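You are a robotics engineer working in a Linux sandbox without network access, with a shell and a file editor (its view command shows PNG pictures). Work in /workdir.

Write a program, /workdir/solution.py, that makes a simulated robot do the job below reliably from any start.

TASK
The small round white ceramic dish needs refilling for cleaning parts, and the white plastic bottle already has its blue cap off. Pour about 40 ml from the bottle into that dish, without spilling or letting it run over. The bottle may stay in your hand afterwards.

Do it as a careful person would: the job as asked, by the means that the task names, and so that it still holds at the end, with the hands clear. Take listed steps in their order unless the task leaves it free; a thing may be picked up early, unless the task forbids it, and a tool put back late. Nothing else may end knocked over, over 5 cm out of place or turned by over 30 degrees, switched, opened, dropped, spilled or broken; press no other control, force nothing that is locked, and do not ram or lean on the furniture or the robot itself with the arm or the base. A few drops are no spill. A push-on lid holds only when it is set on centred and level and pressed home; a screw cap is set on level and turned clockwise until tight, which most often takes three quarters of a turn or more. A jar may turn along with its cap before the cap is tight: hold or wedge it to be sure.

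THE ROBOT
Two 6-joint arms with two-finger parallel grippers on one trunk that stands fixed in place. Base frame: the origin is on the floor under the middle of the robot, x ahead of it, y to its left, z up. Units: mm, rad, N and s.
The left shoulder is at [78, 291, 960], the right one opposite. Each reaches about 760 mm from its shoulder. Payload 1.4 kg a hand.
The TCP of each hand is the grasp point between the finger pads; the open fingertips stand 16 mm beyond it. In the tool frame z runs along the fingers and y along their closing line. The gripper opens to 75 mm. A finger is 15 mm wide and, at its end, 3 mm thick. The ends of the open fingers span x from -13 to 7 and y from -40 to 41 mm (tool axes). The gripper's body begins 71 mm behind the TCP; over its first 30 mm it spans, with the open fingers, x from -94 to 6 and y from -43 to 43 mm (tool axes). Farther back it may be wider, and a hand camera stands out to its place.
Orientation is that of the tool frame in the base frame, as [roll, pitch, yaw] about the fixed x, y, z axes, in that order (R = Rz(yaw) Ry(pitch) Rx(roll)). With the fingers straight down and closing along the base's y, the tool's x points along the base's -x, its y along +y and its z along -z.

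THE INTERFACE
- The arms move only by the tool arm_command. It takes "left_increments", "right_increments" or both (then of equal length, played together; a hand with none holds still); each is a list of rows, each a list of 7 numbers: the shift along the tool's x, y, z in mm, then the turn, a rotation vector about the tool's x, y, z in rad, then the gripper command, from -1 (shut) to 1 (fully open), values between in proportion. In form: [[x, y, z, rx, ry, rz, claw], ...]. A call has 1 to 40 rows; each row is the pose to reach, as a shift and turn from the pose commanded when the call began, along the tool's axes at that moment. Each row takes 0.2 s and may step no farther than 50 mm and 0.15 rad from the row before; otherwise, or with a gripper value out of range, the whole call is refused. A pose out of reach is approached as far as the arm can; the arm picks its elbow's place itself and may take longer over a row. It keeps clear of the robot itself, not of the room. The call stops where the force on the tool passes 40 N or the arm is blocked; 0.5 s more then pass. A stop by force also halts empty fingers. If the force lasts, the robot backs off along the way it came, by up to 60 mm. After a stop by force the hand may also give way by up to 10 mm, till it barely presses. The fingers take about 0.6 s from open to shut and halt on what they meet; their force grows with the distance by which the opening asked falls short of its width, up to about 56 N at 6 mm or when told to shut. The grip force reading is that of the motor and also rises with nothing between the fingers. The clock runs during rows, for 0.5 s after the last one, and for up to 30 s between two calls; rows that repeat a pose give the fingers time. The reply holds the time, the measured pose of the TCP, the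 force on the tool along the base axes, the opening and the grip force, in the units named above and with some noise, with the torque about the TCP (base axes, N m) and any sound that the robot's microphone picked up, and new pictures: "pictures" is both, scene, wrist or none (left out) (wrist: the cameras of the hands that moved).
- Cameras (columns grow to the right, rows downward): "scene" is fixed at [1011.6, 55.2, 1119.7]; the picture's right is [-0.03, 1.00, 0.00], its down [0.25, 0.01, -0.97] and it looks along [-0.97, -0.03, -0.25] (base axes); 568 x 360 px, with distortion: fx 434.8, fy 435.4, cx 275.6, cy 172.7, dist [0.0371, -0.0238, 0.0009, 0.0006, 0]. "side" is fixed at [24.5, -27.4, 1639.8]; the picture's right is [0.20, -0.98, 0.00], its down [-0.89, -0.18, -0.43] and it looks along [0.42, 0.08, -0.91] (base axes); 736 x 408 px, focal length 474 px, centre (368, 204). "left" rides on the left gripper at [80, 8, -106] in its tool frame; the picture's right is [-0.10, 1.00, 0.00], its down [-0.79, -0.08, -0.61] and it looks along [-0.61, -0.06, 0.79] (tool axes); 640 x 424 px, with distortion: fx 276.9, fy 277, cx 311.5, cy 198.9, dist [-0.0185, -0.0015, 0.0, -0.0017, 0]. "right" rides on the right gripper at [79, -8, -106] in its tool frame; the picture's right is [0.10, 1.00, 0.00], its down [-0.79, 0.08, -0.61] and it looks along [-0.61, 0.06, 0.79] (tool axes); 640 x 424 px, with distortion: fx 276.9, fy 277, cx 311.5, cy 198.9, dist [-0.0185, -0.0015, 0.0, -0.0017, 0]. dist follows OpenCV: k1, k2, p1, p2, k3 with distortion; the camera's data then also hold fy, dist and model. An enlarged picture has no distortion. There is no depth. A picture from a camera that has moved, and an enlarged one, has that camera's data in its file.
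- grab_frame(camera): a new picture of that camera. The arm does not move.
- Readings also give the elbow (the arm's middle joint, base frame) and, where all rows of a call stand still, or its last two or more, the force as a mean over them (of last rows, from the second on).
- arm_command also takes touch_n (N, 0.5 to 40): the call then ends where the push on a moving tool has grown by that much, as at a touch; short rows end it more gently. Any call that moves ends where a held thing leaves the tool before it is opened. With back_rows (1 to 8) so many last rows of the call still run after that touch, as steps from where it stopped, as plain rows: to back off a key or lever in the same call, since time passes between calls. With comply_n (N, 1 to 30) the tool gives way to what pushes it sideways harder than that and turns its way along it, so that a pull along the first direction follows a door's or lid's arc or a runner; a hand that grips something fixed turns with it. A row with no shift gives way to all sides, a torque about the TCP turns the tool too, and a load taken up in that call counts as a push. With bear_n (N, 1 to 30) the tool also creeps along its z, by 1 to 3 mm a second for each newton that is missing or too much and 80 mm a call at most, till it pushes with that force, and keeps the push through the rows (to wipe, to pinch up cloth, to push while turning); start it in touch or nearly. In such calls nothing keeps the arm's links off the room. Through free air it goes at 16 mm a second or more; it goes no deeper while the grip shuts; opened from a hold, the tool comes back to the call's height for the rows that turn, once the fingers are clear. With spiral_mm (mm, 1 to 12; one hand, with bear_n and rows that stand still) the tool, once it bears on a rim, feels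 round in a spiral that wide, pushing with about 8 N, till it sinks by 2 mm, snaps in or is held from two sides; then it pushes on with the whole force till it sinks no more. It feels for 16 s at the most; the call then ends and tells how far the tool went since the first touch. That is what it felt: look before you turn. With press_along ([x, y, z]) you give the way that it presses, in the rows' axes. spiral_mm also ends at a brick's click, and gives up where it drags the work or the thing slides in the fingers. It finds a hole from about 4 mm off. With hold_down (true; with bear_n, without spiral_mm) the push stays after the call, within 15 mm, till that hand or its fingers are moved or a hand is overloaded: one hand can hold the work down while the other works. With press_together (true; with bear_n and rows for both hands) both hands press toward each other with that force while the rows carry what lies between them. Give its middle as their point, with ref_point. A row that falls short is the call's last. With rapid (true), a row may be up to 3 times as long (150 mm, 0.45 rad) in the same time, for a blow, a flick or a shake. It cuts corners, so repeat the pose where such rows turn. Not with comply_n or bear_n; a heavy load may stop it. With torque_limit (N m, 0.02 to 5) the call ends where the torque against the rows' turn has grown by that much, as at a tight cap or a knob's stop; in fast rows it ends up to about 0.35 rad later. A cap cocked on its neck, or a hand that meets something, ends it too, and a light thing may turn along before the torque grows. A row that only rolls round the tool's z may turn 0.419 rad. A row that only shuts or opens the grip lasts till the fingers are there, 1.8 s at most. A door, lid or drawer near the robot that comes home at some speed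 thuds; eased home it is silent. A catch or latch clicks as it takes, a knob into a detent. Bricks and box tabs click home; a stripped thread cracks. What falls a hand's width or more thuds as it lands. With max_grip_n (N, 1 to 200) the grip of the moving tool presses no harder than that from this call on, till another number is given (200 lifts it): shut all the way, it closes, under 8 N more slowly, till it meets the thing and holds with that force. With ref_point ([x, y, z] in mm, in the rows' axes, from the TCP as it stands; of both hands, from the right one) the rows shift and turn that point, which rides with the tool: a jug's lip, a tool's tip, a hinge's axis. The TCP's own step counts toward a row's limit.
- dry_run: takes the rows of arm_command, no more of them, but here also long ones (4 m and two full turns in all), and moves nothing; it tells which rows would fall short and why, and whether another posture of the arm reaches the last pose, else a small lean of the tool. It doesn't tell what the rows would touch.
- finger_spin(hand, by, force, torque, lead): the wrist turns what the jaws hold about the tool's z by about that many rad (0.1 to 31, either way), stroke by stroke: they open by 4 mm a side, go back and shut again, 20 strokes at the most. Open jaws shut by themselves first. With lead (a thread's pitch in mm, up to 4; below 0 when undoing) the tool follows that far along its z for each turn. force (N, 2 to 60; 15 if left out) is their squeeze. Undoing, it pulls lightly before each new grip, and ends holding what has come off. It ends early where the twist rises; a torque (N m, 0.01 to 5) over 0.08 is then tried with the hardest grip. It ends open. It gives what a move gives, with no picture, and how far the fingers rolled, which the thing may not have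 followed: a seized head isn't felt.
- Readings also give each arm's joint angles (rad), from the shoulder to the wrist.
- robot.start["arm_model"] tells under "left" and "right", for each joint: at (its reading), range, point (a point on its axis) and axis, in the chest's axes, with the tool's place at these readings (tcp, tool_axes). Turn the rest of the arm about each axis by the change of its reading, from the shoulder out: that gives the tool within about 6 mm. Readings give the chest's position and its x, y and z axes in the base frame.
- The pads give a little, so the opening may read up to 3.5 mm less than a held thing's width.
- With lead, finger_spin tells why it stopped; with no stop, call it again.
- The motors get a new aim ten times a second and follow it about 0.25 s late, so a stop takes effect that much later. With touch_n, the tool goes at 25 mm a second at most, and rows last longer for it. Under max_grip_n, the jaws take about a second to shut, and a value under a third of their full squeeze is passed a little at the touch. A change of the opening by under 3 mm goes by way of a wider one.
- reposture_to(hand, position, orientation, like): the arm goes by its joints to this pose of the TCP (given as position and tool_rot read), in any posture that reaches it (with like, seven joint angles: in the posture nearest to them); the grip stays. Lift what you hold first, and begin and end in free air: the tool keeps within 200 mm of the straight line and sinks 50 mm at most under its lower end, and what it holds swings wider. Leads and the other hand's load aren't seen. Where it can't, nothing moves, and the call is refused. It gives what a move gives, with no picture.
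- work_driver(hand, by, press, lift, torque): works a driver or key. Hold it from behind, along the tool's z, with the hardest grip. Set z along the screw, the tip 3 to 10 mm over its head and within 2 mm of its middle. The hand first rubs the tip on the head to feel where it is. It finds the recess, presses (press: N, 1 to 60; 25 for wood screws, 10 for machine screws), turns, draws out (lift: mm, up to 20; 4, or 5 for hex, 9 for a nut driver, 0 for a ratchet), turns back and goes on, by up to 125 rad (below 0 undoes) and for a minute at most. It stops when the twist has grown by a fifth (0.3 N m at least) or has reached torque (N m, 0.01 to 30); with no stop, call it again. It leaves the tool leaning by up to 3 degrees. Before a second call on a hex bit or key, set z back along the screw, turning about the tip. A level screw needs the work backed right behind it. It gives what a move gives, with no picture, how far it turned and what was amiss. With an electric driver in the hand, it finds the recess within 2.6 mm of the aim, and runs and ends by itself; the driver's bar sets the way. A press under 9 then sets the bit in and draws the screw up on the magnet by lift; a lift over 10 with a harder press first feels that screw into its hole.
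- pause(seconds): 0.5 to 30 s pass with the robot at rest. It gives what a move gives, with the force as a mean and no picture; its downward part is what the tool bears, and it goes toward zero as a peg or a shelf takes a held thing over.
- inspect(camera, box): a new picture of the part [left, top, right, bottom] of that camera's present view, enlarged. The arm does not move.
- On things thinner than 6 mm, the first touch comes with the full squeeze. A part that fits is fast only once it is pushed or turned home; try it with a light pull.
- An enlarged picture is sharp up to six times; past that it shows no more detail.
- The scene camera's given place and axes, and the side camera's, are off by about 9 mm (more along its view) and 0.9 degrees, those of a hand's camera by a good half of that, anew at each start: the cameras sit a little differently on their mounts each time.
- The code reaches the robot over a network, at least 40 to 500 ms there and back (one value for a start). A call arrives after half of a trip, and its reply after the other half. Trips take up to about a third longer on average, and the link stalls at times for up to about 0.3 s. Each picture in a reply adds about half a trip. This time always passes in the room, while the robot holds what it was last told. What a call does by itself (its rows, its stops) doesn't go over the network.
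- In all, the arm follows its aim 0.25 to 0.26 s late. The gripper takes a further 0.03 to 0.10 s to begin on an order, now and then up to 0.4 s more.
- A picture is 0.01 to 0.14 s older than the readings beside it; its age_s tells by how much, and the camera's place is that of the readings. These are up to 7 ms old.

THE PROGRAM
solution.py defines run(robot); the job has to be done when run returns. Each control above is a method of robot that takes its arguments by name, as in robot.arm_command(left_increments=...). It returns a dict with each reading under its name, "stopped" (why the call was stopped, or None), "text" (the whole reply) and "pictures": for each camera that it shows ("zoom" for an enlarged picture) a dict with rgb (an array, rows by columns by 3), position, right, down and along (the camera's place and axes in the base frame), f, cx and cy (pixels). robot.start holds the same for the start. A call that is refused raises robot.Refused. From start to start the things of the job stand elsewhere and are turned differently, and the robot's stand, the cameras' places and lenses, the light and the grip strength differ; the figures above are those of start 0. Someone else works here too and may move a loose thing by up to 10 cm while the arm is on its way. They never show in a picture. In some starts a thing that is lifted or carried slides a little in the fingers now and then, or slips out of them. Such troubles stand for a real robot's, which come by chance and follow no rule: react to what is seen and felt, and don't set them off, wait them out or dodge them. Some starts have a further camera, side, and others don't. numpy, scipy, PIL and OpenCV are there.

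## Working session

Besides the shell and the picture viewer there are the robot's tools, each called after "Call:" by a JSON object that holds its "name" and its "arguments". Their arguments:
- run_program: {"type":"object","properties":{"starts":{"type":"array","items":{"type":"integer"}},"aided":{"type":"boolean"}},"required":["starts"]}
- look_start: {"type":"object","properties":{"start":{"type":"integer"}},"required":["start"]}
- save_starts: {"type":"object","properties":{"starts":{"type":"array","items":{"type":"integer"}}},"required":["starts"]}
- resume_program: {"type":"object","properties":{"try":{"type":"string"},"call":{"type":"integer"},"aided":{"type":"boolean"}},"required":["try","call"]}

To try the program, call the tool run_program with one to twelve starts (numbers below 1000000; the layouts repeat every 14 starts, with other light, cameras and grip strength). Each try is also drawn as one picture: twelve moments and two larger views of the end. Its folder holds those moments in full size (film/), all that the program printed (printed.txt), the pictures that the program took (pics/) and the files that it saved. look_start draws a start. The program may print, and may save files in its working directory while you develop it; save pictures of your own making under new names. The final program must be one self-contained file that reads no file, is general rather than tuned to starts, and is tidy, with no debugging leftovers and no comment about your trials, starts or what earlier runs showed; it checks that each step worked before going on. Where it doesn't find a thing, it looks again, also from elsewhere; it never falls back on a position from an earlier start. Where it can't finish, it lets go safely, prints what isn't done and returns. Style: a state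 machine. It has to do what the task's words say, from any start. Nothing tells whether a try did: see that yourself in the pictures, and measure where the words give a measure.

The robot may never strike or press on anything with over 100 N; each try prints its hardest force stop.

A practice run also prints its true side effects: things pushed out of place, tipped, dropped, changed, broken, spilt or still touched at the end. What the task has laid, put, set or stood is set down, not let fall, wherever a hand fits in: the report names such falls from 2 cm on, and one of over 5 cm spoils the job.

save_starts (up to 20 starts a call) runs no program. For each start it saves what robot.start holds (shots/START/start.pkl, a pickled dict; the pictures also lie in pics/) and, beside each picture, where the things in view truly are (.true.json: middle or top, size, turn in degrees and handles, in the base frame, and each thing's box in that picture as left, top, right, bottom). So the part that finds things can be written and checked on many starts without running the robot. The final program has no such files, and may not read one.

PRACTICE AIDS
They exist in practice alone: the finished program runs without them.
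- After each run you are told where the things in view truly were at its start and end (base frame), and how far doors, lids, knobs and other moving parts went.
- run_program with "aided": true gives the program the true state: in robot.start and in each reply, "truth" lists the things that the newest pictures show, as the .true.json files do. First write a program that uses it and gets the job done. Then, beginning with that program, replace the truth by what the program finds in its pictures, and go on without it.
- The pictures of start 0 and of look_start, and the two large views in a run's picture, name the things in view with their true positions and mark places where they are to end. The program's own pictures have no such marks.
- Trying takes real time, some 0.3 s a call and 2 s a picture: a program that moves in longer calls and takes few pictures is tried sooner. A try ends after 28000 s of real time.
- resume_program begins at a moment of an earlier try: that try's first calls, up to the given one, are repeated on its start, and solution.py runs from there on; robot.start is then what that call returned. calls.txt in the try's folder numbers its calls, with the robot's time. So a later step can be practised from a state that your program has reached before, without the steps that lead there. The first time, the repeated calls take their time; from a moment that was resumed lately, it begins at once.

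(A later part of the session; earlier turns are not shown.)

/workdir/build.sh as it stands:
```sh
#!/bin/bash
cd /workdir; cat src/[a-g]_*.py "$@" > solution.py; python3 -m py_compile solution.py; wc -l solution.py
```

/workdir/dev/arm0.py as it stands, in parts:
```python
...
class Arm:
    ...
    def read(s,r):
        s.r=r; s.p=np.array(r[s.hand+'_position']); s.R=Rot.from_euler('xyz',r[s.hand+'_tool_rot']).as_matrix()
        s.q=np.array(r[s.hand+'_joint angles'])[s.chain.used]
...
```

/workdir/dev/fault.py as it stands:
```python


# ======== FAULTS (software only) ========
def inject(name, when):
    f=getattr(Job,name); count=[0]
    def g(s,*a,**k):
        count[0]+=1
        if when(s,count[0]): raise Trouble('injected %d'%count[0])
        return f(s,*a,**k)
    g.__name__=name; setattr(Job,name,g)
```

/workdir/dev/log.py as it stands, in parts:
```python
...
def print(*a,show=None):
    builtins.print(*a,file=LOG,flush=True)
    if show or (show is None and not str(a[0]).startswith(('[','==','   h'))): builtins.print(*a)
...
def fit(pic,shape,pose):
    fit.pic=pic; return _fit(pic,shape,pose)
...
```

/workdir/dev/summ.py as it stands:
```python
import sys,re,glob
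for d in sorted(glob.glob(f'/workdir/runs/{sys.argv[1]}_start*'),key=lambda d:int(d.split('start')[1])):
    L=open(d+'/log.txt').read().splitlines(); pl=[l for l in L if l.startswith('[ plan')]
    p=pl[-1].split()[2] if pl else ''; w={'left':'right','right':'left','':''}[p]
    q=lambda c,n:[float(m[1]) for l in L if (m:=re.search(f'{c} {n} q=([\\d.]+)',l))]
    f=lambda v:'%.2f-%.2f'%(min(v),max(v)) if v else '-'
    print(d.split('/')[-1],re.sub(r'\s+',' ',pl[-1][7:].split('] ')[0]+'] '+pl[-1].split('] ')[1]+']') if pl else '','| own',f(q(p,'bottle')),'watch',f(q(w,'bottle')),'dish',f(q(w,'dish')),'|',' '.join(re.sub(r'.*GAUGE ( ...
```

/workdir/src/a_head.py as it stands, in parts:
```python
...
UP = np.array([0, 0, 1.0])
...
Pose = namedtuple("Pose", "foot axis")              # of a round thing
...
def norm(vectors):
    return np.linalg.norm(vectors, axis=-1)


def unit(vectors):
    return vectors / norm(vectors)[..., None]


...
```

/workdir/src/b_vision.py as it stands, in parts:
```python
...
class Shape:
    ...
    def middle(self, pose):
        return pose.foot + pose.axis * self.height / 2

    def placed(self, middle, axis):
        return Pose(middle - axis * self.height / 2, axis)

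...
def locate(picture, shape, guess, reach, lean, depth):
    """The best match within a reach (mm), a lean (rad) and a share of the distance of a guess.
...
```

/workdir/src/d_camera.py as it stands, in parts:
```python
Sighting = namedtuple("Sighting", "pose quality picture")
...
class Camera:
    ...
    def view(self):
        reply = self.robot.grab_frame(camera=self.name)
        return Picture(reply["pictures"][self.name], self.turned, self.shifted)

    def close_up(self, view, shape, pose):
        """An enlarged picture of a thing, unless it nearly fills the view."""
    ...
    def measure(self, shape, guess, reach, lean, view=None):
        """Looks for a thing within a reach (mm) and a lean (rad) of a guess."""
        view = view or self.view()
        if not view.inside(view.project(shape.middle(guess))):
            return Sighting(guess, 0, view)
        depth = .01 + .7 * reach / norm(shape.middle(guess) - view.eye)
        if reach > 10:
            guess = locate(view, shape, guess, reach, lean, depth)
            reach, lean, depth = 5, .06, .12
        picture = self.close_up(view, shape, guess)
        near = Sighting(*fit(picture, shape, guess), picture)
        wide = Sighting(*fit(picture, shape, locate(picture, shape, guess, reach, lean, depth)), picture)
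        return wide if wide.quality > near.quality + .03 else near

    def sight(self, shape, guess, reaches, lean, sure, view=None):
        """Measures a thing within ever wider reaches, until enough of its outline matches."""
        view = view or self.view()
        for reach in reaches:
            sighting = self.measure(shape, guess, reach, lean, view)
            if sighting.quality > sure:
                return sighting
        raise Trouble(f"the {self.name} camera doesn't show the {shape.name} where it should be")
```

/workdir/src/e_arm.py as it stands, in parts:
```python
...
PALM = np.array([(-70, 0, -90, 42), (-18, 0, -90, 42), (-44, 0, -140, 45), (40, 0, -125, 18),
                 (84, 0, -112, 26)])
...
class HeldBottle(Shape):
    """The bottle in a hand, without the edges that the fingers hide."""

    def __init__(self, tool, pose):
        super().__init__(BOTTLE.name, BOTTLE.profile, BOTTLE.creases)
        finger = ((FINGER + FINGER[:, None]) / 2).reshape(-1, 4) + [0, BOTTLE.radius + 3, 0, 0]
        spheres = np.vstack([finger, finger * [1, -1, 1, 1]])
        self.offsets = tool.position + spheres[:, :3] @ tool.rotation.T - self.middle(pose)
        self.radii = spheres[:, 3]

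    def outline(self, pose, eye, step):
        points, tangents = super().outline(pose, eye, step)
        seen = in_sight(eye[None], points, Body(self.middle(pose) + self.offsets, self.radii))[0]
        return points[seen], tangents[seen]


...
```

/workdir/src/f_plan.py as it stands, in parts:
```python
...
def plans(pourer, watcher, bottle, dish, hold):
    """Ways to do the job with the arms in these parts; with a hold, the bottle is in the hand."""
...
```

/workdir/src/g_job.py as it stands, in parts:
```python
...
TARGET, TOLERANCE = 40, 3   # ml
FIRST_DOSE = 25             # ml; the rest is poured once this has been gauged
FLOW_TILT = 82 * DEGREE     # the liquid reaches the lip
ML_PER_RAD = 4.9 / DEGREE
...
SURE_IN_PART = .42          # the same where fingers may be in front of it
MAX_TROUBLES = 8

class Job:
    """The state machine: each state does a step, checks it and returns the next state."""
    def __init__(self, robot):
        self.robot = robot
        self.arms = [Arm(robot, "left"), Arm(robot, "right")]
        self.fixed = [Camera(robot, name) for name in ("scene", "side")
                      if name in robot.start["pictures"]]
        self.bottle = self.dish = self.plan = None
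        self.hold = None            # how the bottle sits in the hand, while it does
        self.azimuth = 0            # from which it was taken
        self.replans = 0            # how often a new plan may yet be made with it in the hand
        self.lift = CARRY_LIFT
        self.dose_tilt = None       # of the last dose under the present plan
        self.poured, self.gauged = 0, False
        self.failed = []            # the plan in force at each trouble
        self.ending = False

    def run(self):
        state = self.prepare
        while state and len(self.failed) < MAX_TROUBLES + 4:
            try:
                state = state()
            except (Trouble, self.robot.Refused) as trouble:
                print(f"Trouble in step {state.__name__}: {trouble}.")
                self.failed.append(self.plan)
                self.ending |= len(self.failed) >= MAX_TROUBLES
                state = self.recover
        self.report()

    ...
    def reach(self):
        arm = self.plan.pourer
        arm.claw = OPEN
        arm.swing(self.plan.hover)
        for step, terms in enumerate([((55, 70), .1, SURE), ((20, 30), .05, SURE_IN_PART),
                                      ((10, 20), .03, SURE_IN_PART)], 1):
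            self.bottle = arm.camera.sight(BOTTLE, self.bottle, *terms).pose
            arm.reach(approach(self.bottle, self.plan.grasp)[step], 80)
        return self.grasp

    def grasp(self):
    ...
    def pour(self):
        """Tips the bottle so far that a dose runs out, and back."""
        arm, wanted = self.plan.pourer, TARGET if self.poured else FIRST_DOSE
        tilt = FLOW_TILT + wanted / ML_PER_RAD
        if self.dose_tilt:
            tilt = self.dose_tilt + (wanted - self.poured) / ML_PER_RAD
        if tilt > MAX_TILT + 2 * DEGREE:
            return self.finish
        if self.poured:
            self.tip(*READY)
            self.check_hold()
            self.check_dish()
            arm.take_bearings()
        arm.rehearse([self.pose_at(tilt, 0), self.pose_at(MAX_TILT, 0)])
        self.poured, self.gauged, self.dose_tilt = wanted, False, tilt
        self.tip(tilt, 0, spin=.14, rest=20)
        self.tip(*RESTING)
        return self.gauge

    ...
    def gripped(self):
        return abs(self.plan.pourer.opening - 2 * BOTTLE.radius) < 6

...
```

```bash
cd /workdir; python3 dev/summ.py 020 | cut -c1-230; python3 dev/holds.py 020 | cut -c1-250; cp -r src src_v2
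python3 - <<'EOF'
import re
p='/workdir/src/d_camera.py'; s=open(p).read()
old=s[s.index("        depth = .01 + .7 * reach"):s.index("    def sight(")]
new='''        distance = norm(shape.middle(guess) - view.eye)
        depth = .01 + .7 * reach / distance
        searches = [(guess, reach, lean, depth)]
        if reach > 10:
            rough = locate(view, shape, *searches[0])
            abreast = shape.placed(view.eye + unit(shape.middle(rough) - view.eye) * distance, guess.axis)
            guess, searches = rough, [(rough, 5, .06, .12), (abreast, 9, lean, depth)]
        picture = self.close_up(view, shape, guess)
        best = Sighting(*fit(picture, shape, guess), picture)
        for terms in searches:
            other = Sighting(*fit(picture, shape, locate(picture, shape, *terms)), picture)
            if other.quality > best.quality + .03:
                best = other
        return best

'''
s=s.replace(old,new); open(p,'w').write(s)
p='/workdir/src/e_arm.py'; s=open(p).read()
s=s.replace('without the edges that the fingers hide','without the edges that the hand hides')
s=s.replace("spheres = np.vstack([finger, finger * [1, -1, 1, 1]])","spheres = np.vstack([finger, finger * [1, -1, 1, 1], PALM])")
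open(p,'w').write(s)
p='/workdir/src/g_job.py'; s=open(p).read()
s=s.replace("self.failed.append(self.plan)","self.failed.append(None if self.hold and not self.gripped() else self.plan)")
s=s.replace("self.failed = []            # the plan in force at each trouble","self.failed = []            # for each trouble, the plan that may be to blame")
s=s.replace("MAX_TROUBLES = 8","MAX_TROUBLES = 10")
open(p,'w').write(s)
EOF
cat > dev/f2.py <<'EOF'
_plans=plans
_choose=Job.choose
def choose2(s):
    r=_choose(s)
    if not s.hold and not getattr(s,'swapped',0):
        s.swapped=1
        o=list(plans(s.plan.watcher,s.plan.pourer,s.bottle,s.dish,None))
        if o:
            s.plan=p=max(o,key=lambda p:p.score); print('[ plan',p.pourer.name,'%.2f'%p.score,'grasp',p.grasp and np.degrees(p.grasp[:2]),'pour',np.degrees(p.pour[:2]),round(p.pour.lift,1),p.lookout)
    return r
choose2.__name__='choose'; Job.choose=choose2
EOF
cat > dev/f3.py <<'EOF'
_look=Job.look
def look2(s):
    r=_look(s); s.nl=getattr(s,'nl',0)+1
    if s.nl==1:
        a=abs(hash(round(s.arms[0].home.position[0],1)))%628/100
        s.bottle=Pose(s.bottle.foot+90*np.array([np.cos(a),np.sin(a),0]),UP); print('believed bottle shifted at',a)
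    return r
look2.__name__='look'; Job.look=look2
_carry=Job.carry
def carry2(s):
    s.nc=getattr(s,'nc',0)+1
    if s.nc==1:
        a=abs(hash(round(s.arms[1].home.position[0],1)))%628/100
        s.dish=Pose(s.dish.foot+90*np.array([np.cos(a),np.sin(a),0]),UP); print('believed dish shifted at',a)
    return _carry(s)
carry2.__name__='carry'; Job.carry=carry2
EOF
./build.sh dev/log.py dev/fault.py dev/f3.py
```

```text
020_start20 right -1.57 grasp [24.2 30. ] pour [122.4 -60. ] | own 0.52-0.87 watch 0.77-0.86 dish 0.87-0.95 | 22.7(0.064)@87.1 43.8(0.061)@90.6 read 87.3 91.1
020_start29 left -1.04 grasp [-33.1 30. ] pour [ 11.8 -40. ] | own 0.59-0.90 watch 0.78-0.85 dish 0.81-0.88 | 24.3(0.078)@87.1 39.4(0.072)@90.3 read 87.1 90.3
020_start31 left -1.30 grasp [ 2.7 30. ] pour [ 32.7 -20. ] | own 0.62-0.86 watch 0.86-0.92 dish 0.88-0.94 | 30.6(0.076)@87.1 38.7(0.074)@89.0 read 87.2 88.3
020_start38 left -1.45 grasp [-26.2 30. ] pour [-134.2 60. ] | own 0.57-0.81 watch 0.74-0.83 dish 0.89-0.96 | 28.0(0.087)@87.1 37.2(0.09)@89.5 read 87.1 89.7
020_start39 left -1.43 grasp [-34.3 30. ] pour [-135.1 60. ] | own 0.49-0.89 watch 0.82-0.86 dish 0.82-0.90 | 27.4(0.094)@87.1 40.9(0.087)@89.7 read 87.2 89.9
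020_start40 left -1.45 grasp [-38.4 30. ] pour [-137.1 60. ] | own 0.65-0.85 watch 0.84-0.88 dish 0.87-0.99 | 24.9(0.065)@87.1 42.2(0.066)@90.2 read 87.0 90.5
020_start41 right -1.32 grasp [47.1 30. ] pour [-27.8 20. ] | own 0.62-0.89 watch 0.80-0.91 dish 0.73-0.90 | 28.7(0.045)@87.1 37.5(0.042)@89.4 read 87.0 89.0
020_start42 right -1.08 grasp [70.7 30. ] pour [-21.8 50. ] | own 0.49-0.81 watch 0.81-0.82 dish 0.74-0.85 | 25.2(0.048)@87.1 40.6(0.045)@90.1 read 87.1 90.5
020_start43 left -0.89 grasp [-32.8 30. ] pour [ 12.5 -50. ] | own 0.57-0.89 watch 0.84-0.87 dish 0.88-0.93 | 24.9(0.105)@87.1 41.3(0.095)@90.2 read 86.9 90.2
020_start44 left -1.55 grasp [-28.3 30. ] pour [-143.2 60. ] | own 0.55-0.90 watch 0.73-0.87 dish 0.88-0.92 | 27.1(0.096)@87.1 41.3(0.092)@89.7 read 86.9 90.0
020_start20 6,74.6,28.7(64) 6,74.6,28.7(66) 6,74.6,28.7(70) 6,74.6,28.7(68) 7,73.9,28.7(63)
020_start29 3,67.8,30.1(59) 4,73.7,34.0(72) 4,73.7,34.0(74) 4,73.7,34.0(72) 5,73.9,36.5(72)
020_start31 4,69.3,30.2(65) 4,69.3,30.2(62) 4,69.3,30.2(70) 4,69.3,30.2(72) 4,69.3,30.2(72)
020_start38 5,71.8,29.8(59) 6,72.4,30.8(65) 8,72.2,32.3(66) 8,72.2,32.3(68) 8,72.2,32.3(69)
020_start39 3,69.0,31.1(64) 4,69.6,32.3(68) 4,69.6,32.3(66) 4,69.6,33.3(66) 4,69.6,33.3(66)
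020_start40 5,70.8,30.8(66) 6,73.7,33.3(68) 6,73.7,33.3(70) 6,73.7,33.3(65) 6,73.7,33.3(66)
020_start41 6,70.3,32.3(64) 6,70.3,32.3(68) 6,70.3,32.3(72) 6,70.3,32.3(73) 6,70.3,32.3(74)
020_start42 2,68.0,29.8(50) 4,68.8,28.5(50) 4,68.8,28.5(52) 4,68.8,28.5(53) 4,68.8,28.5(51)
020_start43 5,73.0,28.1(57) 5,73.0,28.1(60) 5,73.0,28.1(62) 5,73.0,28.1(59) 5,73.0,28.1(60)
020_start44 4,69.3,28.4(58) 5,69.5,29.9(72) 5,69.5,29.9(69) 5,69.5,29.9(67) 5,69.5,29.9(66)
1146 solution.py
```

Call:
{"name": "run_program", "arguments": {"starts": [21,23,26,33], "aided": true}}

```text
start 21: the program ran to its end; ended at 112 s after 74 calls; force stops 0; side effects: none; picture: runs/022_start21/film.png
truly, at the start (base frame, mm): alcohol bottle middle [395.0, 59.0, 841.0], turned 139.0 degrees; cleaning dish middle [460.0, -60.0, 794.0], turned 13.0 degrees; alcohol bottle cap middle [450.0, 170.0, 787.0], turned 90.0 degrees; capacitor middle [671.0, -201.0, 790.0], turned -170.0 degrees; orange right-turning propeller middle [661.0, -92.0, 783.0], turned -134.0 degrees
truly, at the end (base frame, mm): alcohol bottle middle [505.0, -7.0, 899.0], turned 123.0 degrees; cleaning dish middle [460.0, -60.0, 794.0], turned 13.0 degrees; capacitor middle [671.0, -201.0, 790.0], turned -170.0 degrees; orange right-turning propeller middle [661.0, -92.0, 783.0], turned -134.0 degrees; alcohol bottle cap middle [450.0, 170.0, 787.0], turned 90.0 degrees; orange left-turning propeller middle [676.0, 50.0, 783.0], turned -171.0 degrees; spare battery connector middle [713.0, -203.0, 784.0], turned 131.0 degrees; purple battery plug middle [739.0, -201.0, 784.0], turned 96.0 degrees; battery lead middle [726.0, -261.0, 790.0]; battery lead middle [733.0, -261.0, 790.0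]; purple standoff middle [755.0, -204.0, 783.0], turned 90.0 degrees; purple flight battery middle [720.0, -345.0, 795.0], turned -92.0 degrees; green left-turning propeller middle [765.0, -42.0, 783.0], turned 152.0 degrees; green right-turning propeller middle [847.0, -137.0, 783.0], turned 115.0 degrees; battery checker middle [845.0, -268.0, 793.0], turned 90.0 degrees; arm switch middle [874.0, -30.0, 854.0], turned to -16.0 degrees (shut -16.0, open 16.0)
truly, parts that move: transmitter model wheel turns from 0 (shut) to 360 (open) degrees: -0 at the start, -0 to -0 on the way, -0 at the end; arm switch turns from -16 (shut) to 16 (open) degrees: -16 at the start, -16 to -16 on the way, -16 at the end
believed bottle shifted at 1.41
believed dish shifted at 2.01
Trouble in step carry: the right camera doesn't show the dish where it should be.
Done: the dish holds about 47 ml.

start 23: the program ran to its end; ended at 159 s after 85 calls; force stops 0; side effects: none; picture: runs/022_start23/film.png
truly, at the start (base frame, mm): alcohol bottle middle [437.0, -72.0, 841.0], turned 93.0 degrees; cleaning dish middle [420.0, -224.0, 794.0], turned 159.0 degrees; alcohol bottle cap middle [400.0, 120.0, 787.0], turned 90.0 degrees; capacitor middle [621.0, -251.0, 790.0], turned -170.0 degrees; orange right-turning propeller middle [611.0, -142.0, 783.0], turned -134.0 degrees
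truly, at the end (base frame, mm): alcohol bottle middle [481.0, -186.0, 896.0], turned 46.0 degrees; cleaning dish middle [420.0, -224.0, 794.0], turned 159.0 degrees; capacitor middle [621.0, -251.0, 790.0], turned -170.0 degrees; orange right-turning propeller middle [611.0, -142.0, 783.0], turned -134.0 degrees; spare battery connector middle [663.0, -253.0, 784.0], turned 131.0 degrees; purple battery plug middle [689.0, -251.0, 784.0], turned 96.0 degrees; battery lead middle [676.0, -311.0, 790.0]; purple flight battery middle [670.0, -395.0, 795.0], turned -92.0 degrees; battery lead middle [684.0, -311.0, 790.0]; purple standoff middle [705.0, -254.0, 783.0], turned 90.0 degrees; battery charger plug middle [602.0, -560.0, 828.0], turned 90.0 degrees; orange left-turning propeller middle [626.0, 0.0, 783.0], turned -171.0 degrees; green left-turning propeller middle [715.0, -91.0, 783.0], turned 152.0 degrees; battery charger cord middle [685.0, -538.0, 802.0]; green right-turning propeller middle [797.0, -187.0, 783.0], turned 115.0 degrees; alcohol bottle cap middle [400.0, 120.0, 787.0], turned 90.0 degrees
truly, parts that move: transmitter model wheel turns from 0 (shut) to 360 (open) degrees: -0 at the start, -0 to -0 on the way, -0 at the end; pitch stick turns from 0 (shut) to 24 (open) degrees: -0.1 at the start, -0.1 to -0.1 on the way, -0.1 at the end; throttle stick turns from -24 (shut) to 24 (open) degrees: -24 at the start, -24 to -24 on the way, -24 at the end; arm switch turns from -16 (shut) to 16 (open) degrees: -16 at the start, -16 to -16 on the way, -16 at the end; roll stick turns from 0 (shut) to 22 (open) degrees: -0 at the start, -0 to -0 on the way, -0 at the end; charger start key slides from 0 (shut) to 2 (open) mm: -0 at the start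, -0 to -0 on the way, -0 at the end
believed bottle shifted at 2.89
Trouble in step reach: the right camera doesn't show the bottle where it should be.
believed dish shifted at 2.74
Trouble in step carry: the right camera doesn't show the dish where it should be.
Done: the dish holds about 41 ml.

start 26: the program ran to its end; ended at 122 s after 72 calls; force stops 0; side effects: none; picture: runs/022_start26/film.png
truly, at the start (base frame, mm): alcohol bottle middle [444.0, -17.0, 841.0], turned -86.0 degrees; cleaning dish middle [457.0, -147.0, 794.0], turned -144.0 degrees; alcohol bottle cap middle [450.0, 170.0, 787.0], turned 90.0 degrees; capacitor middle [671.0, -201.0, 790.0], turned -170.0 degrees
truly, at the end (base frame, mm): alcohol bottle middle [517.0, -97.0, 884.0], turned -141.0 degrees; cleaning dish middle [457.0, -147.0, 794.0], turned -144.0 degrees; orange right-turning propeller middle [661.0, -92.0, 783.0], turned -134.0 degrees; capacitor middle [671.0, -201.0, 790.0], turned -170.0 degrees; spare battery connector middle [713.0, -203.0, 784.0], turned 131.0 degrees; battery lead middle [726.0, -261.0, 790.0]; battery lead middle [733.0, -261.0, 790.0]; purple flight battery middle [720.0, -345.0, 795.0], turned -92.0 degrees; orange left-turning propeller middle [676.0, 50.0, 783.0], turned -171.0 degrees; purple battery plug middle [739.0, -201.0, 784.0], turned 96.0 degrees; purple standoff middle [755.0, -204.0, 783.0], turned 90.0 degrees; green left-turning propeller middle [765.0, -42.0, 783.0], turned 152.0 degrees; alcohol bottle cap middle [450.0, 170.0, 787.0], turned 90.0 degrees; battery charger plug middle [652.0, -510.0, 828.0], turned 90.0 degrees; charger start key middle [820.0, -365.0, 828.0], slid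 to -0.0 (shut 0.0, open 2.0); battery charger cord middle [735.0, -488.0, 802.0]
truly, parts that move: charger start key slides from 0 (shut) to 2 (open) mm: -0 at the start, -0 to -0 on the way, -0 at the end
believed bottle shifted at 0.34
believed dish shifted at 2.91
Trouble in step carry: the right camera doesn't show the dish where it should be.
Done: the dish holds about 41 ml.

start 33: the program ran to its end; ended at 151 s after 88 calls; force stops 0; side effects: none; picture: runs/022_start33/film.png
truly, at the start (base frame, mm): alcohol bottle middle [318.0, 108.0, 841.0], turned -60.0 degrees; cleaning dish middle [429.0, -127.0, 794.0], turned -127.0 degrees; alcohol bottle cap middle [400.0, 220.0, 787.0], turned 90.0 degrees; capacitor middle [621.0, -151.0, 790.0], turned -170.0 degrees; orange right-turning propeller middle [611.0, -42.0, 783.0], turned -134.0 degrees; spare battery connector middle [663.0, -153.0, 784.0], turned 131.0 degrees; battery lead middle [676.0, -211.0, 790.0]; orange left-turning propeller middle [626.0, 100.0, 783.0], turned -171.0 degrees; battery lead middle [683.0, -211.0, 790.0]; purple battery plug middle [689.0, -151.0, 784.0], turned 96.0 degrees
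truly, at the end (base frame, mm): alcohol bottle middle [356.0, -104.0, 891.0], turned -105.0 degrees; cleaning dish middle [429.0, -127.0, 794.0], turned -127.0 degrees; orange right-turning propeller middle [611.0, -42.0, 783.0], turned -134.0 degrees; orange left-turning propeller middle [626.0, 100.0, 783.0], turned -171.0 degrees; green left-turning propeller middle [715.0, 8.0, 783.0], turned 152.0 degrees; capacitor middle [621.0, -151.0, 790.0], turned -170.0 degrees; alcohol bottle cap middle [400.0, 220.0, 787.0], turned 90.0 degrees; spare battery connector middle [663.0, -153.0, 784.0], turned 131.0 degrees; purple battery plug middle [689.0, -151.0, 784.0], turned 96.0 degrees; transmitter model wheel middle [828.0, 78.0, 847.0], turned to -0.0 degrees (shut 0.0, open 360.0); purple standoff middle [705.0, -154.0, 783.0], turned 90.0 degrees; battery lead middle [676.0, -211.0, 790.0]; battery lead middle [683.0, -211.0, 790.0]; white parts tray middle [776.0, 224.0, 797.0], turned 92.0 degrees; green right-turning propeller middle [797.0, -87.0, 783.0], turned 115.0 degrees; drone transmitter middle [844.0, 79.0, 799.0], turned 93.0 degrees
truly, parts that move: transmitter model wheel turns from 0 (shut) to 360 (open) degrees: -0 at the start, -0 to -0 on the way, -0 at the end; yaw stick turns from 0 (shut) to 22 (open) degrees: -0 at the start, -0 to -0 on the way, -0 at the end; arm switch turns from -16 (shut) to 16 (open) degrees: -16 at the start, -16 to -16 on the way, -16 at the end; beeper switch turns from -16 (shut) to 16 (open) degrees: -16 at the start, -16 to -16 on the way, -16 at the end
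believed bottle shifted at 5.05
Trouble in step reach: the right camera doesn't show the bottle where it should be.
believed dish shifted at 2.04
Trouble in step carry: the left camera doesn't show the dish where it should be.
Done: the dish holds about 38 ml.
```

```bash
cd /workdir; sed -n '/== carry/,$p' runs/022_start21/log.txt | cut -c1-170; python3 dev/summ.py 022 | cut -c1-230
```

```text
== carry [28 48s]
[30 48s] right dish q=0.03 mid [420.5  21.1 794.4] d [-0.2  0.8  0.4] tilt 0.7 dax 0.7 | [460, -60, 794] 0
[31 48s] right dish q=0.11 mid [430.5 -17.2 826. ] d [  9.8 -37.5  32. ] tilt 8.3 dax 8.3 | [460, -60, 794] 0
Trouble in step carry: the right camera doesn't show the dish where it should be.
== recover [31 48s]
== look [31 48s]
[33 48s] right dish q=0.95 mid [458.9 -60.8 794.1] d [ 1.4 -0.8  0.1] tilt 0.0 dax 0.0 | [460, -60, 794] 0
== choose [33 48s]
[ plan left -1.56 grasp None pour [-132.1   60. ] 15.8 [ 0.1  0.5  1.6  0.6  0.9 -1.3]
== watch [33 48s]
[36 59s] right dish q=0.93 mid [460.1 -54.8 798.4] d [1.3 6.1 4.4] tilt 1.5 dax 1.5 | [460, -60, 794] 0
== carry [36 59s]
[38 59s] right dish q=0.93 mid [458.5 -58.6 794. ] d [-0.1 -0.   0. ] tilt 0.0 dax 0.0 | [460, -60, 794] 0
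[42 63s] right dish q=0.88 mid [458.6 -58.8 794.1] d [ 0.1 -0.1  0. ] tilt 0.0 dax 0.0 | [460, -60, 794] 0
== align [42 63s]
== check_hold [43 68s]
[44 68s] left bottle q=0.69 mid [501.  -14.2 882.1] d [-0.3  0.5  0.3] tilt 57.6 dax 1.2 | [492, -11, 877] 53
   hold [ 3.9 -0.3 72.9] [-0.  31.3 -0. ] 41.9
[46 68s] right dish q=0.90 mid [458.6 -58.8 794.1] d [0.  0.  0.1] tilt 0.0 dax 0.0 | [460, -60, 794] 0
[47 68s] right bottle q=0.78 mid [489.9  -7.4 877.2] d [-6.6  8.6 -4.6] tilt 53.1 dax 5.6 | [492, -11, 877] 53
== check_hold [48 72s]
[49 72s] left bottle q=0.71 mid [508.2 -26.3 865.5] d [0.7 0.3 0.3] tilt 68.7 dax 1.1 | [500, -21, 860] 65
   hold [ 4.1 -1.  73.4] [ 0.1 32.4  0. ] 41.9
[51 72s] right dish q=0.87 mid [458.7 -58.7 794.5] d [0.  0.  0.3] tilt 0.0 dax 0.0 | [460, -60, 794] 0
[52 72s] right bottle q=0.84 mid [498.  -17.8 859.5] d [ 0.8  1.5 -0.9] tilt 65.2 dax 1.3 | [500, -21, 859] 65
== check_hold [53 74s]
[54 74s] left bottle q=0.68 mid [507.1 -25.4 849.7] d [ 0.2 -0.  -0.2] tilt 76.0 dax 0.2 | [499, -20, 843] 72
   hold [ 4.1 -1.  73.4] [ 0.1 32.4  0. ] 41.9
[56 74s] right dish q=0.95 mid [458.6 -58.7 794.4] d [-0.   0.1 -0.1] tilt 0.0 dax 0.0 | [460, -60, 794] 0
[57 74s] right bottle q=0.90 mid [497.4 -17.  843.2] d [ 1.4  0.7 -1.2] tilt 72.5 dax 0.5 | [499, -20, 843] 72
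== pour [57 74s]
[ DOSE asked 87.1 read 87.2 [ 0.3 -0.7 -1.5] mis [-9.6  8.  -5.3] [-1.8  3.2  2.6] mid [495.7 -18.8 854.6]
== gauge [60 86s]
[63 89s] right dish q=0.88 mid [458.9 -58.8 794.3] d [ 0.3 -0.1 -0.1] tilt 0.0 dax 0.0 | [460, -60, 794] 0
[  GAUGE 20.8 ml [0.121, 10.2] at 87.1
== pour [63 89s]
== check_hold [64 92s]
[65 92s] left bottle q=0.76 mid [508.  -27.  853.3] d [ 0.7 -0.2 -0.6] tilt 74.2 dax 3.0 | [501, -22, 847] 70
   hold [ 4.  -0.8 73.8] [ 0.  35.4  0. ] 41.9
[67 92s] right dish q=0.92 mid [458.9 -58.8 794.3] d [-0.  0.  0.] tilt 0.0 dax 0.0 | [460, -60, 794] 0
[ DOSE asked 91.0 read 91.3 [-0.8 -0.1 -3.8] mis [-9.6  8.  -5.3] [-1.8  3.2  2.6] mid [494.3 -18.7 856.4]
== gauge [70 104s]
[73 107s] right dish q=0.85 mid [458.9 -58.9 794.3] d [ 0.1 -0.1  0.1] tilt 0.0 dax 0.0 | [460, -60, 794] 0
[  GAUGE 46.9 ml [0.122, 18.5] at 91.0
== finish [73 107s]
Done: the dish holds about 47 ml.
022_start21 left -1.56 grasp None pour [-132.1 60. ] 15.8 [ 0.1 0.5 1.6 0.6 0.9 -1.3]] | own 0.63-0.89 watch 0.78-0.90 dish 0.03-0.97 | 20.8(0.121)@87.1 46.9(0.122)@91.0 read 87.2 91.3
022_start23 left -1.79 grasp None pour [-146.2 60. ] 13.8 [-0.3 0.1 2. 0.6 0.8 -1.4]] | own 0.55-0.93 watch 0.17-0.86 dish 0.07-0.95 | 27.7(0.061)@87.1 40.6(0.058)@89.6 read 87.0 89.6
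022_start26 left -1.31 grasp None pour [-138. 50.] 12.4 [-0. 0.6 1.3 0.9 0.9 -1.3]] | own 0.54-0.81 watch 0.85-0.92 dish 0.05-0.97 | 24.6(0.113)@87.1 40.6(0.109)@90.3 read 86.9 90.1
022_start33 right -0.51 grasp None pour [-19.6 30. ] 5.8 [ 0.4 0.8 0.9 1. 1. -1. ]] | own 0.23-0.85 watch 0.78-0.79 dish 0.05-0.94 | 23.0(0.079)@87.1 37.8(0.075)@90.6 read 86.9 90.0
```

```bash
cd /workdir; python3 - <<'EOF'
p='/workdir/src/g_job.py'; s=open(p).read()
s=s.replace("FIRST_DOSE = 25             # ml; the rest is poured once this has been gauged\n","FIRST_DOSE, TOP_UP = 25, 15     # ml at most, with the level gauged after each\n")
s=s.replace("        arm, wanted = self.plan.pourer, TARGET if self.poured else FIRST_DOSE\n","        arm = self.plan.pourer\n        wanted = min(TARGET, self.poured + TOP_UP) if self.poured else FIRST_DOSE\n")
open(p,'w').write(s)
EOF
./build.sh dev/log.py dev/fault.py dev/f2.py
```

```text
1142 solution.py
```

Call:
{"name": "run_program", "arguments": {"starts": [22,24,25,27,28,30,32,35], "aided": true}}

```text
start 22: the program ran to its end; ended at 111 s after 65 calls; force stops 0; side effects: none; picture: runs/023_start22/film.png
truly, at the start (base frame, mm): alcohol bottle middle [363.0, -67.0, 841.0], turned -128.0 degrees; cleaning dish middle [372.0, -213.0, 794.0], turned -55.0 degrees; alcohol bottle cap middle [400.0, 120.0, 787.0], turned 90.0 degrees; capacitor middle [621.0, -251.0, 790.0], turned -170.0 degrees
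truly, at the end (base frame, mm): alcohol bottle middle [441.0, -173.0, 881.0], turned -166.0 degrees; cleaning dish middle [372.0, -213.0, 794.0], turned -55.0 degrees; capacitor middle [621.0, -251.0, 790.0], turned -170.0 degrees; orange right-turning propeller middle [611.0, -142.0, 783.0], turned -134.0 degrees; battery lead middle [676.0, -311.0, 790.0]; spare battery connector middle [663.0, -253.0, 784.0], turned 131.0 degrees; battery lead middle [684.0, -311.0, 790.0]; purple flight battery middle [670.0, -395.0, 795.0], turned -92.0 degrees; purple battery plug middle [689.0, -251.0, 784.0], turned 96.0 degrees; purple standoff middle [705.0, -254.0, 783.0], turned 90.0 degrees; orange left-turning propeller middle [626.0, 0.0, 783.0], turned -171.0 degrees; battery charger plug middle [602.0, -560.0, 828.0], turned 90.0 degrees; green left-turning propeller middle [715.0, -91.0, 783.0], turned 152.0 degrees; alcohol bottle cap middle [400.0, 120.0, 787.0], turned 90.0 degrees; charger start key middle [770.0, -415.0, 828.0], slid to -0.0 (shut 0.0, open 2.0); battery charger cord middle [685.0, -538.0, 802.0]
truly, parts that move: charger start key slides from 0 (shut) to 2 (open) mm: -0 at the start, -0 to -0 on the way, -0 at the end
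Done: the dish holds about 41 ml.

start 24: the program ran to its end; ended at 168 s after 89 calls; force stops 0; side effects: none; picture: runs/023_start24/film.png
truly, at the start (base frame, mm): alcohol bottle middle [512.0, 82.0, 841.0], turned 130.0 degrees; cleaning dish middle [483.0, -110.0, 794.0], turned 115.0 degrees; alcohol bottle cap middle [450.0, 170.0, 787.0], turned 90.0 degrees
truly, at the end (base frame, mm): alcohol bottle middle [423.0, -68.0, 893.0], turned 81.0 degrees; cleaning dish middle [483.0, -110.0, 794.0], turned 115.0 degrees; alcohol bottle cap middle [450.0, 170.0, 787.0], turned 90.0 degrees; orange left-turning propeller middle [676.0, 50.0, 783.0], turned -171.0 degrees; orange right-turning propeller middle [661.0, -92.0, 783.0], turned -134.0 degrees; capacitor middle [671.0, -201.0, 790.0], turned -170.0 degrees; spare battery connector middle [713.0, -203.0, 784.0], turned 131.0 degrees; green left-turning propeller middle [765.0, -41.0, 783.0], turned 152.0 degrees; purple battery plug middle [739.0, -201.0, 784.0], turned 96.0 degrees; battery lead middle [726.0, -261.0, 790.0]; purple standoff middle [755.0, -204.0, 783.0], turned 90.0 degrees; battery lead middle [734.0, -261.0, 790.0]; white parts tray middle [826.0, 174.0, 797.0], turned 92.0 degrees; transmitter model wheel middle [878.0, 29.0, 847.0], turned to -0.0 degrees (shut 0.0, open 360.0); arm switch middle [874.0, -29.0, 854.0], turned to -16.0 degrees (shut -16.0, open 16.0); purple flight battery middle [720.0, -345.0, 795.0], turned -92.0 degrees
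truly, parts that move: transmitter model wheel turns from 0 (shut) to 360 (open) degrees: -0 at the start, -0 to -0 on the way, -0 at the end; arm switch turns from -16 (shut) to 16 (open) degrees: -16 at the start, -16 to -16 on the way, -16 at the end; beeper switch turns from -16 (shut) to 16 (open) degrees: -16 at the start, -16 to -16 on the way, -16 at the end; charger start key slides from 0 (shut) to 2 (open) mm: -0 at the start, -0 to -0 on the way, -0 at the end; roll stick turns from 0 (shut) to 22 (open) degrees: -0 at the start, -0 to -0 on the way, -0 at the end
Trouble in step align: the left camera doesn't show the bottle where it should be.
Done: the dish holds about 40 ml.

start 25: the program ran to its end; ended at 155 s after 82 calls; force stops 0; side effects: none; picture: runs/023_start25/film.png
truly, at the start (base frame, mm): alcohol bottle middle [474.0, 8.0, 841.0], turned 50.0 degrees; cleaning dish middle [477.0, -130.0, 794.0], turned -47.0 degrees; alcohol bottle cap middle [450.0, 120.0, 787.0], turned 90.0 degrees; orange right-turning propeller middle [661.0, -142.0, 783.0], turned -134.0 degrees; capacitor middle [671.0, -251.0, 790.0], turned -170.0 degrees
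truly, at the end (base frame, mm): alcohol bottle middle [431.0, -68.0, 891.0], turned -8.0 degrees; cleaning dish middle [477.0, -130.0, 794.0], turned -47.0 degrees; alcohol bottle cap middle [450.0, 120.0, 787.0], turned 90.0 degrees; orange left-turning propeller middle [676.0, 0.0, 783.0], turned -171.0 degrees; orange right-turning propeller middle [661.0, -142.0, 783.0], turned -134.0 degrees; capacitor middle [671.0, -251.0, 790.0], turned -170.0 degrees; green left-turning propeller middle [765.0, -91.0, 783.0], turned 152.0 degrees; spare battery connector middle [713.0, -253.0, 784.0], turned 131.0 degrees; white parts tray middle [826.0, 124.0, 797.0], turned 92.0 degrees; transmitter model wheel middle [878.0, -21.0, 847.0], turned to -0.0 degrees (shut 0.0, open 360.0); purple battery plug middle [739.0, -251.0, 784.0], turned 96.0 degrees; transmitter select key middle [896.0, -20.0, 835.0], slid to -0.0 (shut 0.0, open 1.0); roll stick middle [907.0, 23.0, 835.0], turned to -0.0 degrees (shut 0.0, open 22.0); pitch stick middle [901.0, 22.0, 822.0], turned to -0.1 degrees (shut 0.0, open 24.0); purple standoff middle [755.0, -254.0, 783.0], turned 90.0 degrees; transmitter back key middle [908.0, -20.0, 829.0], slid to -0.0 (shut 0.0, open 1.0)
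truly, parts that move: beeper switch turns from -16 (shut) to 16 (open) degrees: -16 at the start, -16 to -16 on the way, -16 at the end; transmitter model wheel turns from 0 (shut) to 360 (open) degrees: -0 at the start, -0 to -0 on the way, -0 at the end; arm switch turns from -16 (shut) to 16 (open) degrees: -16 at the start, -16 to -16 on the way, -16 at the end; transmitter select key slides from 0 (shut) to 1 (open) mm: -0 at the start, -0 to -0 on the way, -0 at the end; roll stick turns from 0 (shut) to 22 (open) degrees: -0 at the start, -0 to -0 on the way, -0 at the end; pitch stick turns from 0 (shut) to 24 (open) degrees: -0.1 at the start, -0.1 to -0.1 on the way, -0.1 at the end; transmitter back key slides from 0 (shut) to 1 (open) mm: -0 at the start, -0 to -0 on the way, -0 at the end
Trouble in step align: the left camera doesn't show the bottle where it should be.
Done: the dish holds about 39 ml.

start 27: the program ran to its end; ended at 141 s after 65 calls; force stops 0; side effects: none; picture: runs/023_start27/film.png
truly, at the start (base frame, mm): alcohol bottle middle [429.0, 76.0, 841.0], turned -42.0 degrees; cleaning dish middle [421.0, -194.0, 794.0], turned -158.0 degrees; alcohol bottle cap middle [400.0, 170.0, 787.0], turned 90.0 degrees; capacitor middle [621.0, -201.0, 790.0], turned -170.0 degrees; orange right-turning propeller middle [611.0, -92.0, 783.0], turned -134.0 degrees
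truly, at the end (base frame, mm): alcohol bottle middle [352.0, -164.0, 874.0], turned -95.0 degrees; cleaning dish middle [421.0, -194.0, 794.0], turned -158.0 degrees; orange right-turning propeller middle [611.0, -92.0, 783.0], turned -134.0 degrees; orange left-turning propeller middle [626.0, 50.0, 783.0], turned -171.0 degrees; capacitor middle [621.0, -201.0, 790.0], turned -170.0 degrees; green left-turning propeller middle [715.0, -42.0, 783.0], turned 152.0 degrees; spare battery connector middle [663.0, -203.0, 784.0], turned 131.0 degrees; alcohol bottle cap middle [400.0, 170.0, 787.0], turned 90.0 degrees; purple battery plug middle [689.0, -201.0, 784.0], turned 96.0 degrees; arm switch middle [824.0, -30.0, 854.0], turned to -16.0 degrees (shut -16.0, open 16.0); purple standoff middle [705.0, -204.0, 783.0], turned 90.0 degrees; transmitter model wheel middle [828.0, 28.0, 847.0], turned to -0.0 degrees (shut 0.0, open 360.0); beeper switch middle [818.0, 86.0, 854.0], turned to -16.0 degrees (shut -16.0, open 16.0); battery lead middle [676.0, -261.0, 790.0]; battery lead middle [683.0, -261.0, 790.0]; transmitter select key middle [846.0, 29.0, 835.0], slid to -0.0 (shut 0.0, open 1.0)
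truly, parts that move: arm switch turns from -16 (shut) to 16 (open) degrees: -16 at the start, -16 to -16 on the way, -16 at the end; transmitter model wheel turns from 0 (shut) to 360 (open) degrees: -0 at the start, -0 to -0 on the way, -0 at the end; beeper switch turns from -16 (shut) to 16 (open) degrees: -16 at the start, -16 to -16 on the way, -16 at the end; transmitter select key slides from 0 (shut) to 1 (open) mm: -0 at the start, -0 to -0 on the way, -0 at the end
Done: the dish holds about 40 ml.

start 28: the program ran to its end; ended at 129 s after 66 calls; force stops 0; side effects: none; picture: runs/023_start28/film.png
truly, at the start (base frame, mm): alcohol bottle middle [325.0, 30.0, 841.0], turned 87.0 degrees; cleaning dish middle [492.0, 45.0, 794.0], turned -80.0 degrees; alcohol bottle cap middle [400.0, 170.0, 787.0], turned 90.0 degrees; orange right-turning propeller middle [611.0, -92.0, 783.0], turned -134.0 degrees; capacitor middle [621.0, -201.0, 790.0], turned -170.0 degrees; orange left-turning propeller middle [626.0, 50.0, 783.0], turned -171.0 degrees
truly, at the end (base frame, mm): alcohol bottle middle [412.0, 72.0, 886.0], turned 47.0 degrees; cleaning dish middle [492.0, 45.0, 794.0], turned -80.0 degrees; alcohol bottle cap middle [400.0, 170.0, 787.0], turned 90.0 degrees; orange left-turning propeller middle [626.0, 50.0, 783.0], turned -171.0 degrees; white parts tray middle [776.0, 174.0, 797.0], turned 92.0 degrees; orange right-turning propeller middle [611.0, -92.0, 783.0], turned -134.0 degrees; beeper switch middle [818.0, 86.0, 854.0], turned to -16.0 degrees (shut -16.0, open 16.0); green left-turning propeller middle [715.0, -41.0, 783.0], turned 152.0 degrees; red screwdriver middle [751.0, 264.0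, 792.0], turned 175.0 degrees; transmitter model wheel middle [828.0, 29.0, 847.0], turned to -0.0 degrees (shut 0.0, open 360.0); pitch stick middle [851.0, 72.0, 822.0], turned to -0.1 degrees (shut 0.0, open 24.0); roll stick middle [857.0, 73.0, 835.0], turned to -0.0 degrees (shut 0.0, open 22.0); arm switch middle [824.0, -29.0, 854.0], turned to -16.0 degrees (shut -16.0, open 16.0); transmitter select key middle [846.0, 30.0, 835.0], slid to -0.0 (shut 0.0, open 1.0); drone transmitter middle [844.0, 30.0, 799.0], turned 93.0 degrees; transmitter back key middle [858.0, 30.0, 829.0], slid to -0.0 (shut 0.0, open 1.0)
truly, parts that move: beeper switch turns from -16 (shut) to 16 (open) degrees: -16 at the start, -16 to -16 on the way, -16 at the end; transmitter model wheel turns from 0 (shut) to 360 (open) degrees: -0 at the start, -0 to -0 on the way, -0 at the end; pitch stick turns from 0 (shut) to 24 (open) degrees: -0.1 at the start, -0.1 to -0.1 on the way, -0.1 at the end; arm switch turns from -16 (shut) to 16 (open) degrees: -16 at the start, -16 to -16 on the way, -16 at the end; roll stick turns from 0 (shut) to 22 (open) degrees: -0 at the start, -0 to -0 on the way, -0 at the end; transmitter select key slides from 0 (shut) to 1 (open) mm: -0 at the start, -0 to -0 on the way, -0 at the end; transmitter back key slides from 0 (shut) to 1 (open) mm: -0 at the start, -0 to -0 on the way, -0 at the end
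Done: the dish holds about 42 ml.

start 30: the program ran to its end; ended at 111 s after 63 calls; force stops 0; side effects: none; picture: runs/023_start30/film.png
truly, at the start (base frame, mm): alcohol bottle middle [477.0, 68.0, 841.0], turned 69.0 degrees; cleaning dish middle [504.0, -58.0, 794.0], turned 105.0 degrees; alcohol bottle cap middle [450.0, 170.0, 787.0], turned 90.0 degrees
truly, at the end (base frame, mm): alcohol bottle middle [539.0, -126.0, 880.0], turned 89.0 degrees; cleaning dish middle [504.0, -58.0, 794.0], turned 105.0 degrees; orange right-turning propeller middle [661.0, -92.0, 783.0], turned -134.0 degrees; capacitor middle [671.0, -201.0, 790.0], turned -170.0 degrees; orange left-turning propeller middle [676.0, 50.0, 783.0], turned -171.0 degrees; spare battery connector middle [713.0, -203.0, 784.0], turned 131.0 degrees; purple battery plug middle [739.0, -201.0, 784.0], turned 96.0 degrees; battery lead middle [726.0, -261.0, 790.0]; purple standoff middle [755.0, -204.0, 783.0], turned 90.0 degrees; battery lead middle [733.0, -261.0, 790.0]; green left-turning propeller middle [765.0, -42.0, 783.0], turned 152.0 degrees; alcohol bottle cap middle [450.0, 170.0, 787.0], turned 90.0 degrees; transmitter model wheel middle [878.0, 28.0, 847.0], turned to -0.0 degrees (shut 0.0, open 360.0); arm switch middle [874.0, -30.0, 854.0], turned to -16.0 degrees (shut -16.0, open 16.0); white parts tray middle [826.0, 174.0, 797.0], turned 92.0 degrees; purple flight battery middle [720.0, -345.0, 795.0], turned -92.0 degrees
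truly, parts that move: arm switch turns from -16 (shut) to 16 (open) degrees: -16 at the start, -16 to -16 on the way, -16 at the end; throttle stick turns from -24 (shut) to 24 (open) degrees: -24 at the start, -24 to -24 on the way, -24 at the end; transmitter model wheel turns from 0 (shut) to 360 (open) degrees: -0 at the start, -0 to -0 on the way, -0 at the end; beeper switch turns from -16 (shut) to 16 (open) degrees: -16 at the start, -16 to -16 on the way, -16 at the end
Done: the dish holds about 41 ml.

start 32: the program ran to its end; ended at 290 s after 121 calls; force stops 0; side effects: none; picture: runs/023_start32/film.png
truly, at the start (base frame, mm): alcohol bottle middle [475.0, 56.0, 841.0], turned 21.0 degrees; cleaning dish middle [461.0, -67.0, 794.0], turned 8.0 degrees; alcohol bottle cap middle [400.0, 120.0, 787.0], turned 90.0 degrees; orange right-turning propeller middle [611.0, -142.0, 783.0], turned -134.0 degrees; orange left-turning propeller middle [626.0, 0.0, 783.0], turned -171.0 degrees
truly, at the end (base frame, mm): alcohol bottle middle [382.0, -86.0, 873.0], turned 3.0 degrees; cleaning dish middle [461.0, -67.0, 794.0], turned 8.0 degrees; alcohol bottle cap middle [400.0, 120.0, 787.0], turned 90.0 degrees; orange right-turning propeller middle [611.0, -142.0, 783.0], turned -134.0 degrees; capacitor middle [621.0, -251.0, 790.0], turned -170.0 degrees; spare battery connector middle [663.0, -253.0, 784.0], turned 131.0 degrees; purple battery plug middle [689.0, -251.0, 784.0], turned 96.0 degrees; battery lead middle [676.0, -311.0, 790.0]; purple standoff middle [705.0, -254.0, 783.0], turned 90.0 degrees; orange left-turning propeller middle [626.0, 0.0, 783.0], turned -171.0 degrees; battery lead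 middle [684.0, -311.0, 790.0]; green left-turning propeller middle [715.0, -91.0, 783.0], turned 152.0 degrees; purple flight battery middle [670.0, -395.0, 795.0], turned -92.0 degrees; green right-turning propeller middle [797.0, -187.0, 783.0], turned 115.0 degrees; battery checker middle [795.0, -318.0, 793.0], turned 90.0 degrees; transmitter model wheel middle [828.0, -21.0, 847.0], turned to -0.0 degrees (shut 0.0, open 360.0)
truly, parts that move: transmitter model wheel turns from 0 (shut) to 360 (open) degrees: -0 at the start, -0 to -0 on the way, -0 at the end; roll stick turns from 0 (shut) to 22 (open) degrees: -0 at the start, -0 to -0 on the way, -0 at the end; pitch stick turns from 0 (shut) to 24 (open) degrees: -0.1 at the start, -0.1 to -0.1 on the way, -0.1 at the end; transmitter back key slides from 0 (shut) to 1 (open) mm: -0 at the start, -0 to -0 on the way, -0 at the end; transmitter cal key slides from 0 (shut) to 1 (open) mm: -0 at the start, -0 to -0 on the way, -0 at the end; throttle stick turns from -24 (shut) to 24 (open) degrees: -24 at the start, -24 to -24 on the way, -24 at the end; yaw stick turns from 0 (shut) to 22 (open) degrees: -0 at the start, -0 to -0 on the way, -0 at the end; arm switch turns from -16 (shut) to 16 (open) degrees: -16 at the start, -16 to -16 on the way, -16 at the end
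Trouble in step grasp: the bottle has slipped.
Trouble in step grasp: the left arm stopped: stopped in row 5 (left hand): the held thing left the tool; the commanded pose is now the measured one.
Done: the dish holds about 37 ml.

start 35: the program ran to its end; ended at 115 s after 64 calls; force stops 0; side effects: none; picture: runs/023_start35/film.png
truly, at the start (base frame, mm): alcohol bottle middle [395.0, 59.0, 841.0], turned 139.0 degrees; cleaning dish middle [460.0, -60.0, 794.0], turned 13.0 degrees; alcohol bottle cap middle [450.0, 170.0, 787.0], turned 90.0 degrees
truly, at the end (base frame, mm): alcohol bottle middle [508.0, -128.0, 887.0], turned -164.0 degrees; cleaning dish middle [460.0, -60.0, 794.0], turned 13.0 degrees; orange right-turning propeller middle [661.0, -92.0, 783.0], turned -134.0 degrees; capacitor middle [671.0, -201.0, 790.0], turned -170.0 degrees; alcohol bottle cap middle [450.0, 170.0, 787.0], turned 90.0 degrees; orange left-turning propeller middle [676.0, 50.0, 783.0], turned -171.0 degrees; spare battery connector middle [713.0, -203.0, 784.0], turned 131.0 degrees; purple battery plug middle [739.0, -201.0, 784.0], turned 96.0 degrees; battery lead middle [726.0, -261.0, 790.0]; purple standoff middle [755.0, -204.0, 783.0], turned 90.0 degrees; battery lead middle [734.0, -261.0, 790.0]; green left-turning propeller middle [765.0, -41.0, 783.0], turned 152.0 degrees; purple flight battery middle [720.0, -345.0, 795.0], turned -92.0 degrees; white parts tray middle [826.0, 174.0, 797.0], turned 92.0 degrees; transmitter model wheel middle [878.0, 29.0, 847.0], turned to -0.0 degrees (shut 0.0, open 360.0); arm switch middle [874.0, -29.0, 854.0], turned to -16.0 degrees (shut -16.0, open 16.0)
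truly, parts that move: transmitter model wheel turns from 0 (shut) to 360 (open) degrees: -0 at the start, -0 to -0 on the way, -0 at the end; arm switch turns from -16 (shut) to 16 (open) degrees: -16 at the start, -16 to -16 on the way, -16 at the end; transmitter select key slides from 0 (shut) to 1 (open) mm: -0 at the start, -0 to -0 on the way, -0 at the end; throttle stick turns from -24 (shut) to 24 (open) degrees: -24 at the start, -24 to -24 on the way, -24 at the end; yaw stick turns from 0 (shut) to 22 (open) degrees: -0 at the start, -0 to -0 on the way, -0 at the end; beeper switch turns from -16 (shut) to 16 (open) degrees: -16 at the start, -16 to -16 on the way, -16 at the end
Done: the dish holds about 40 ml.
```

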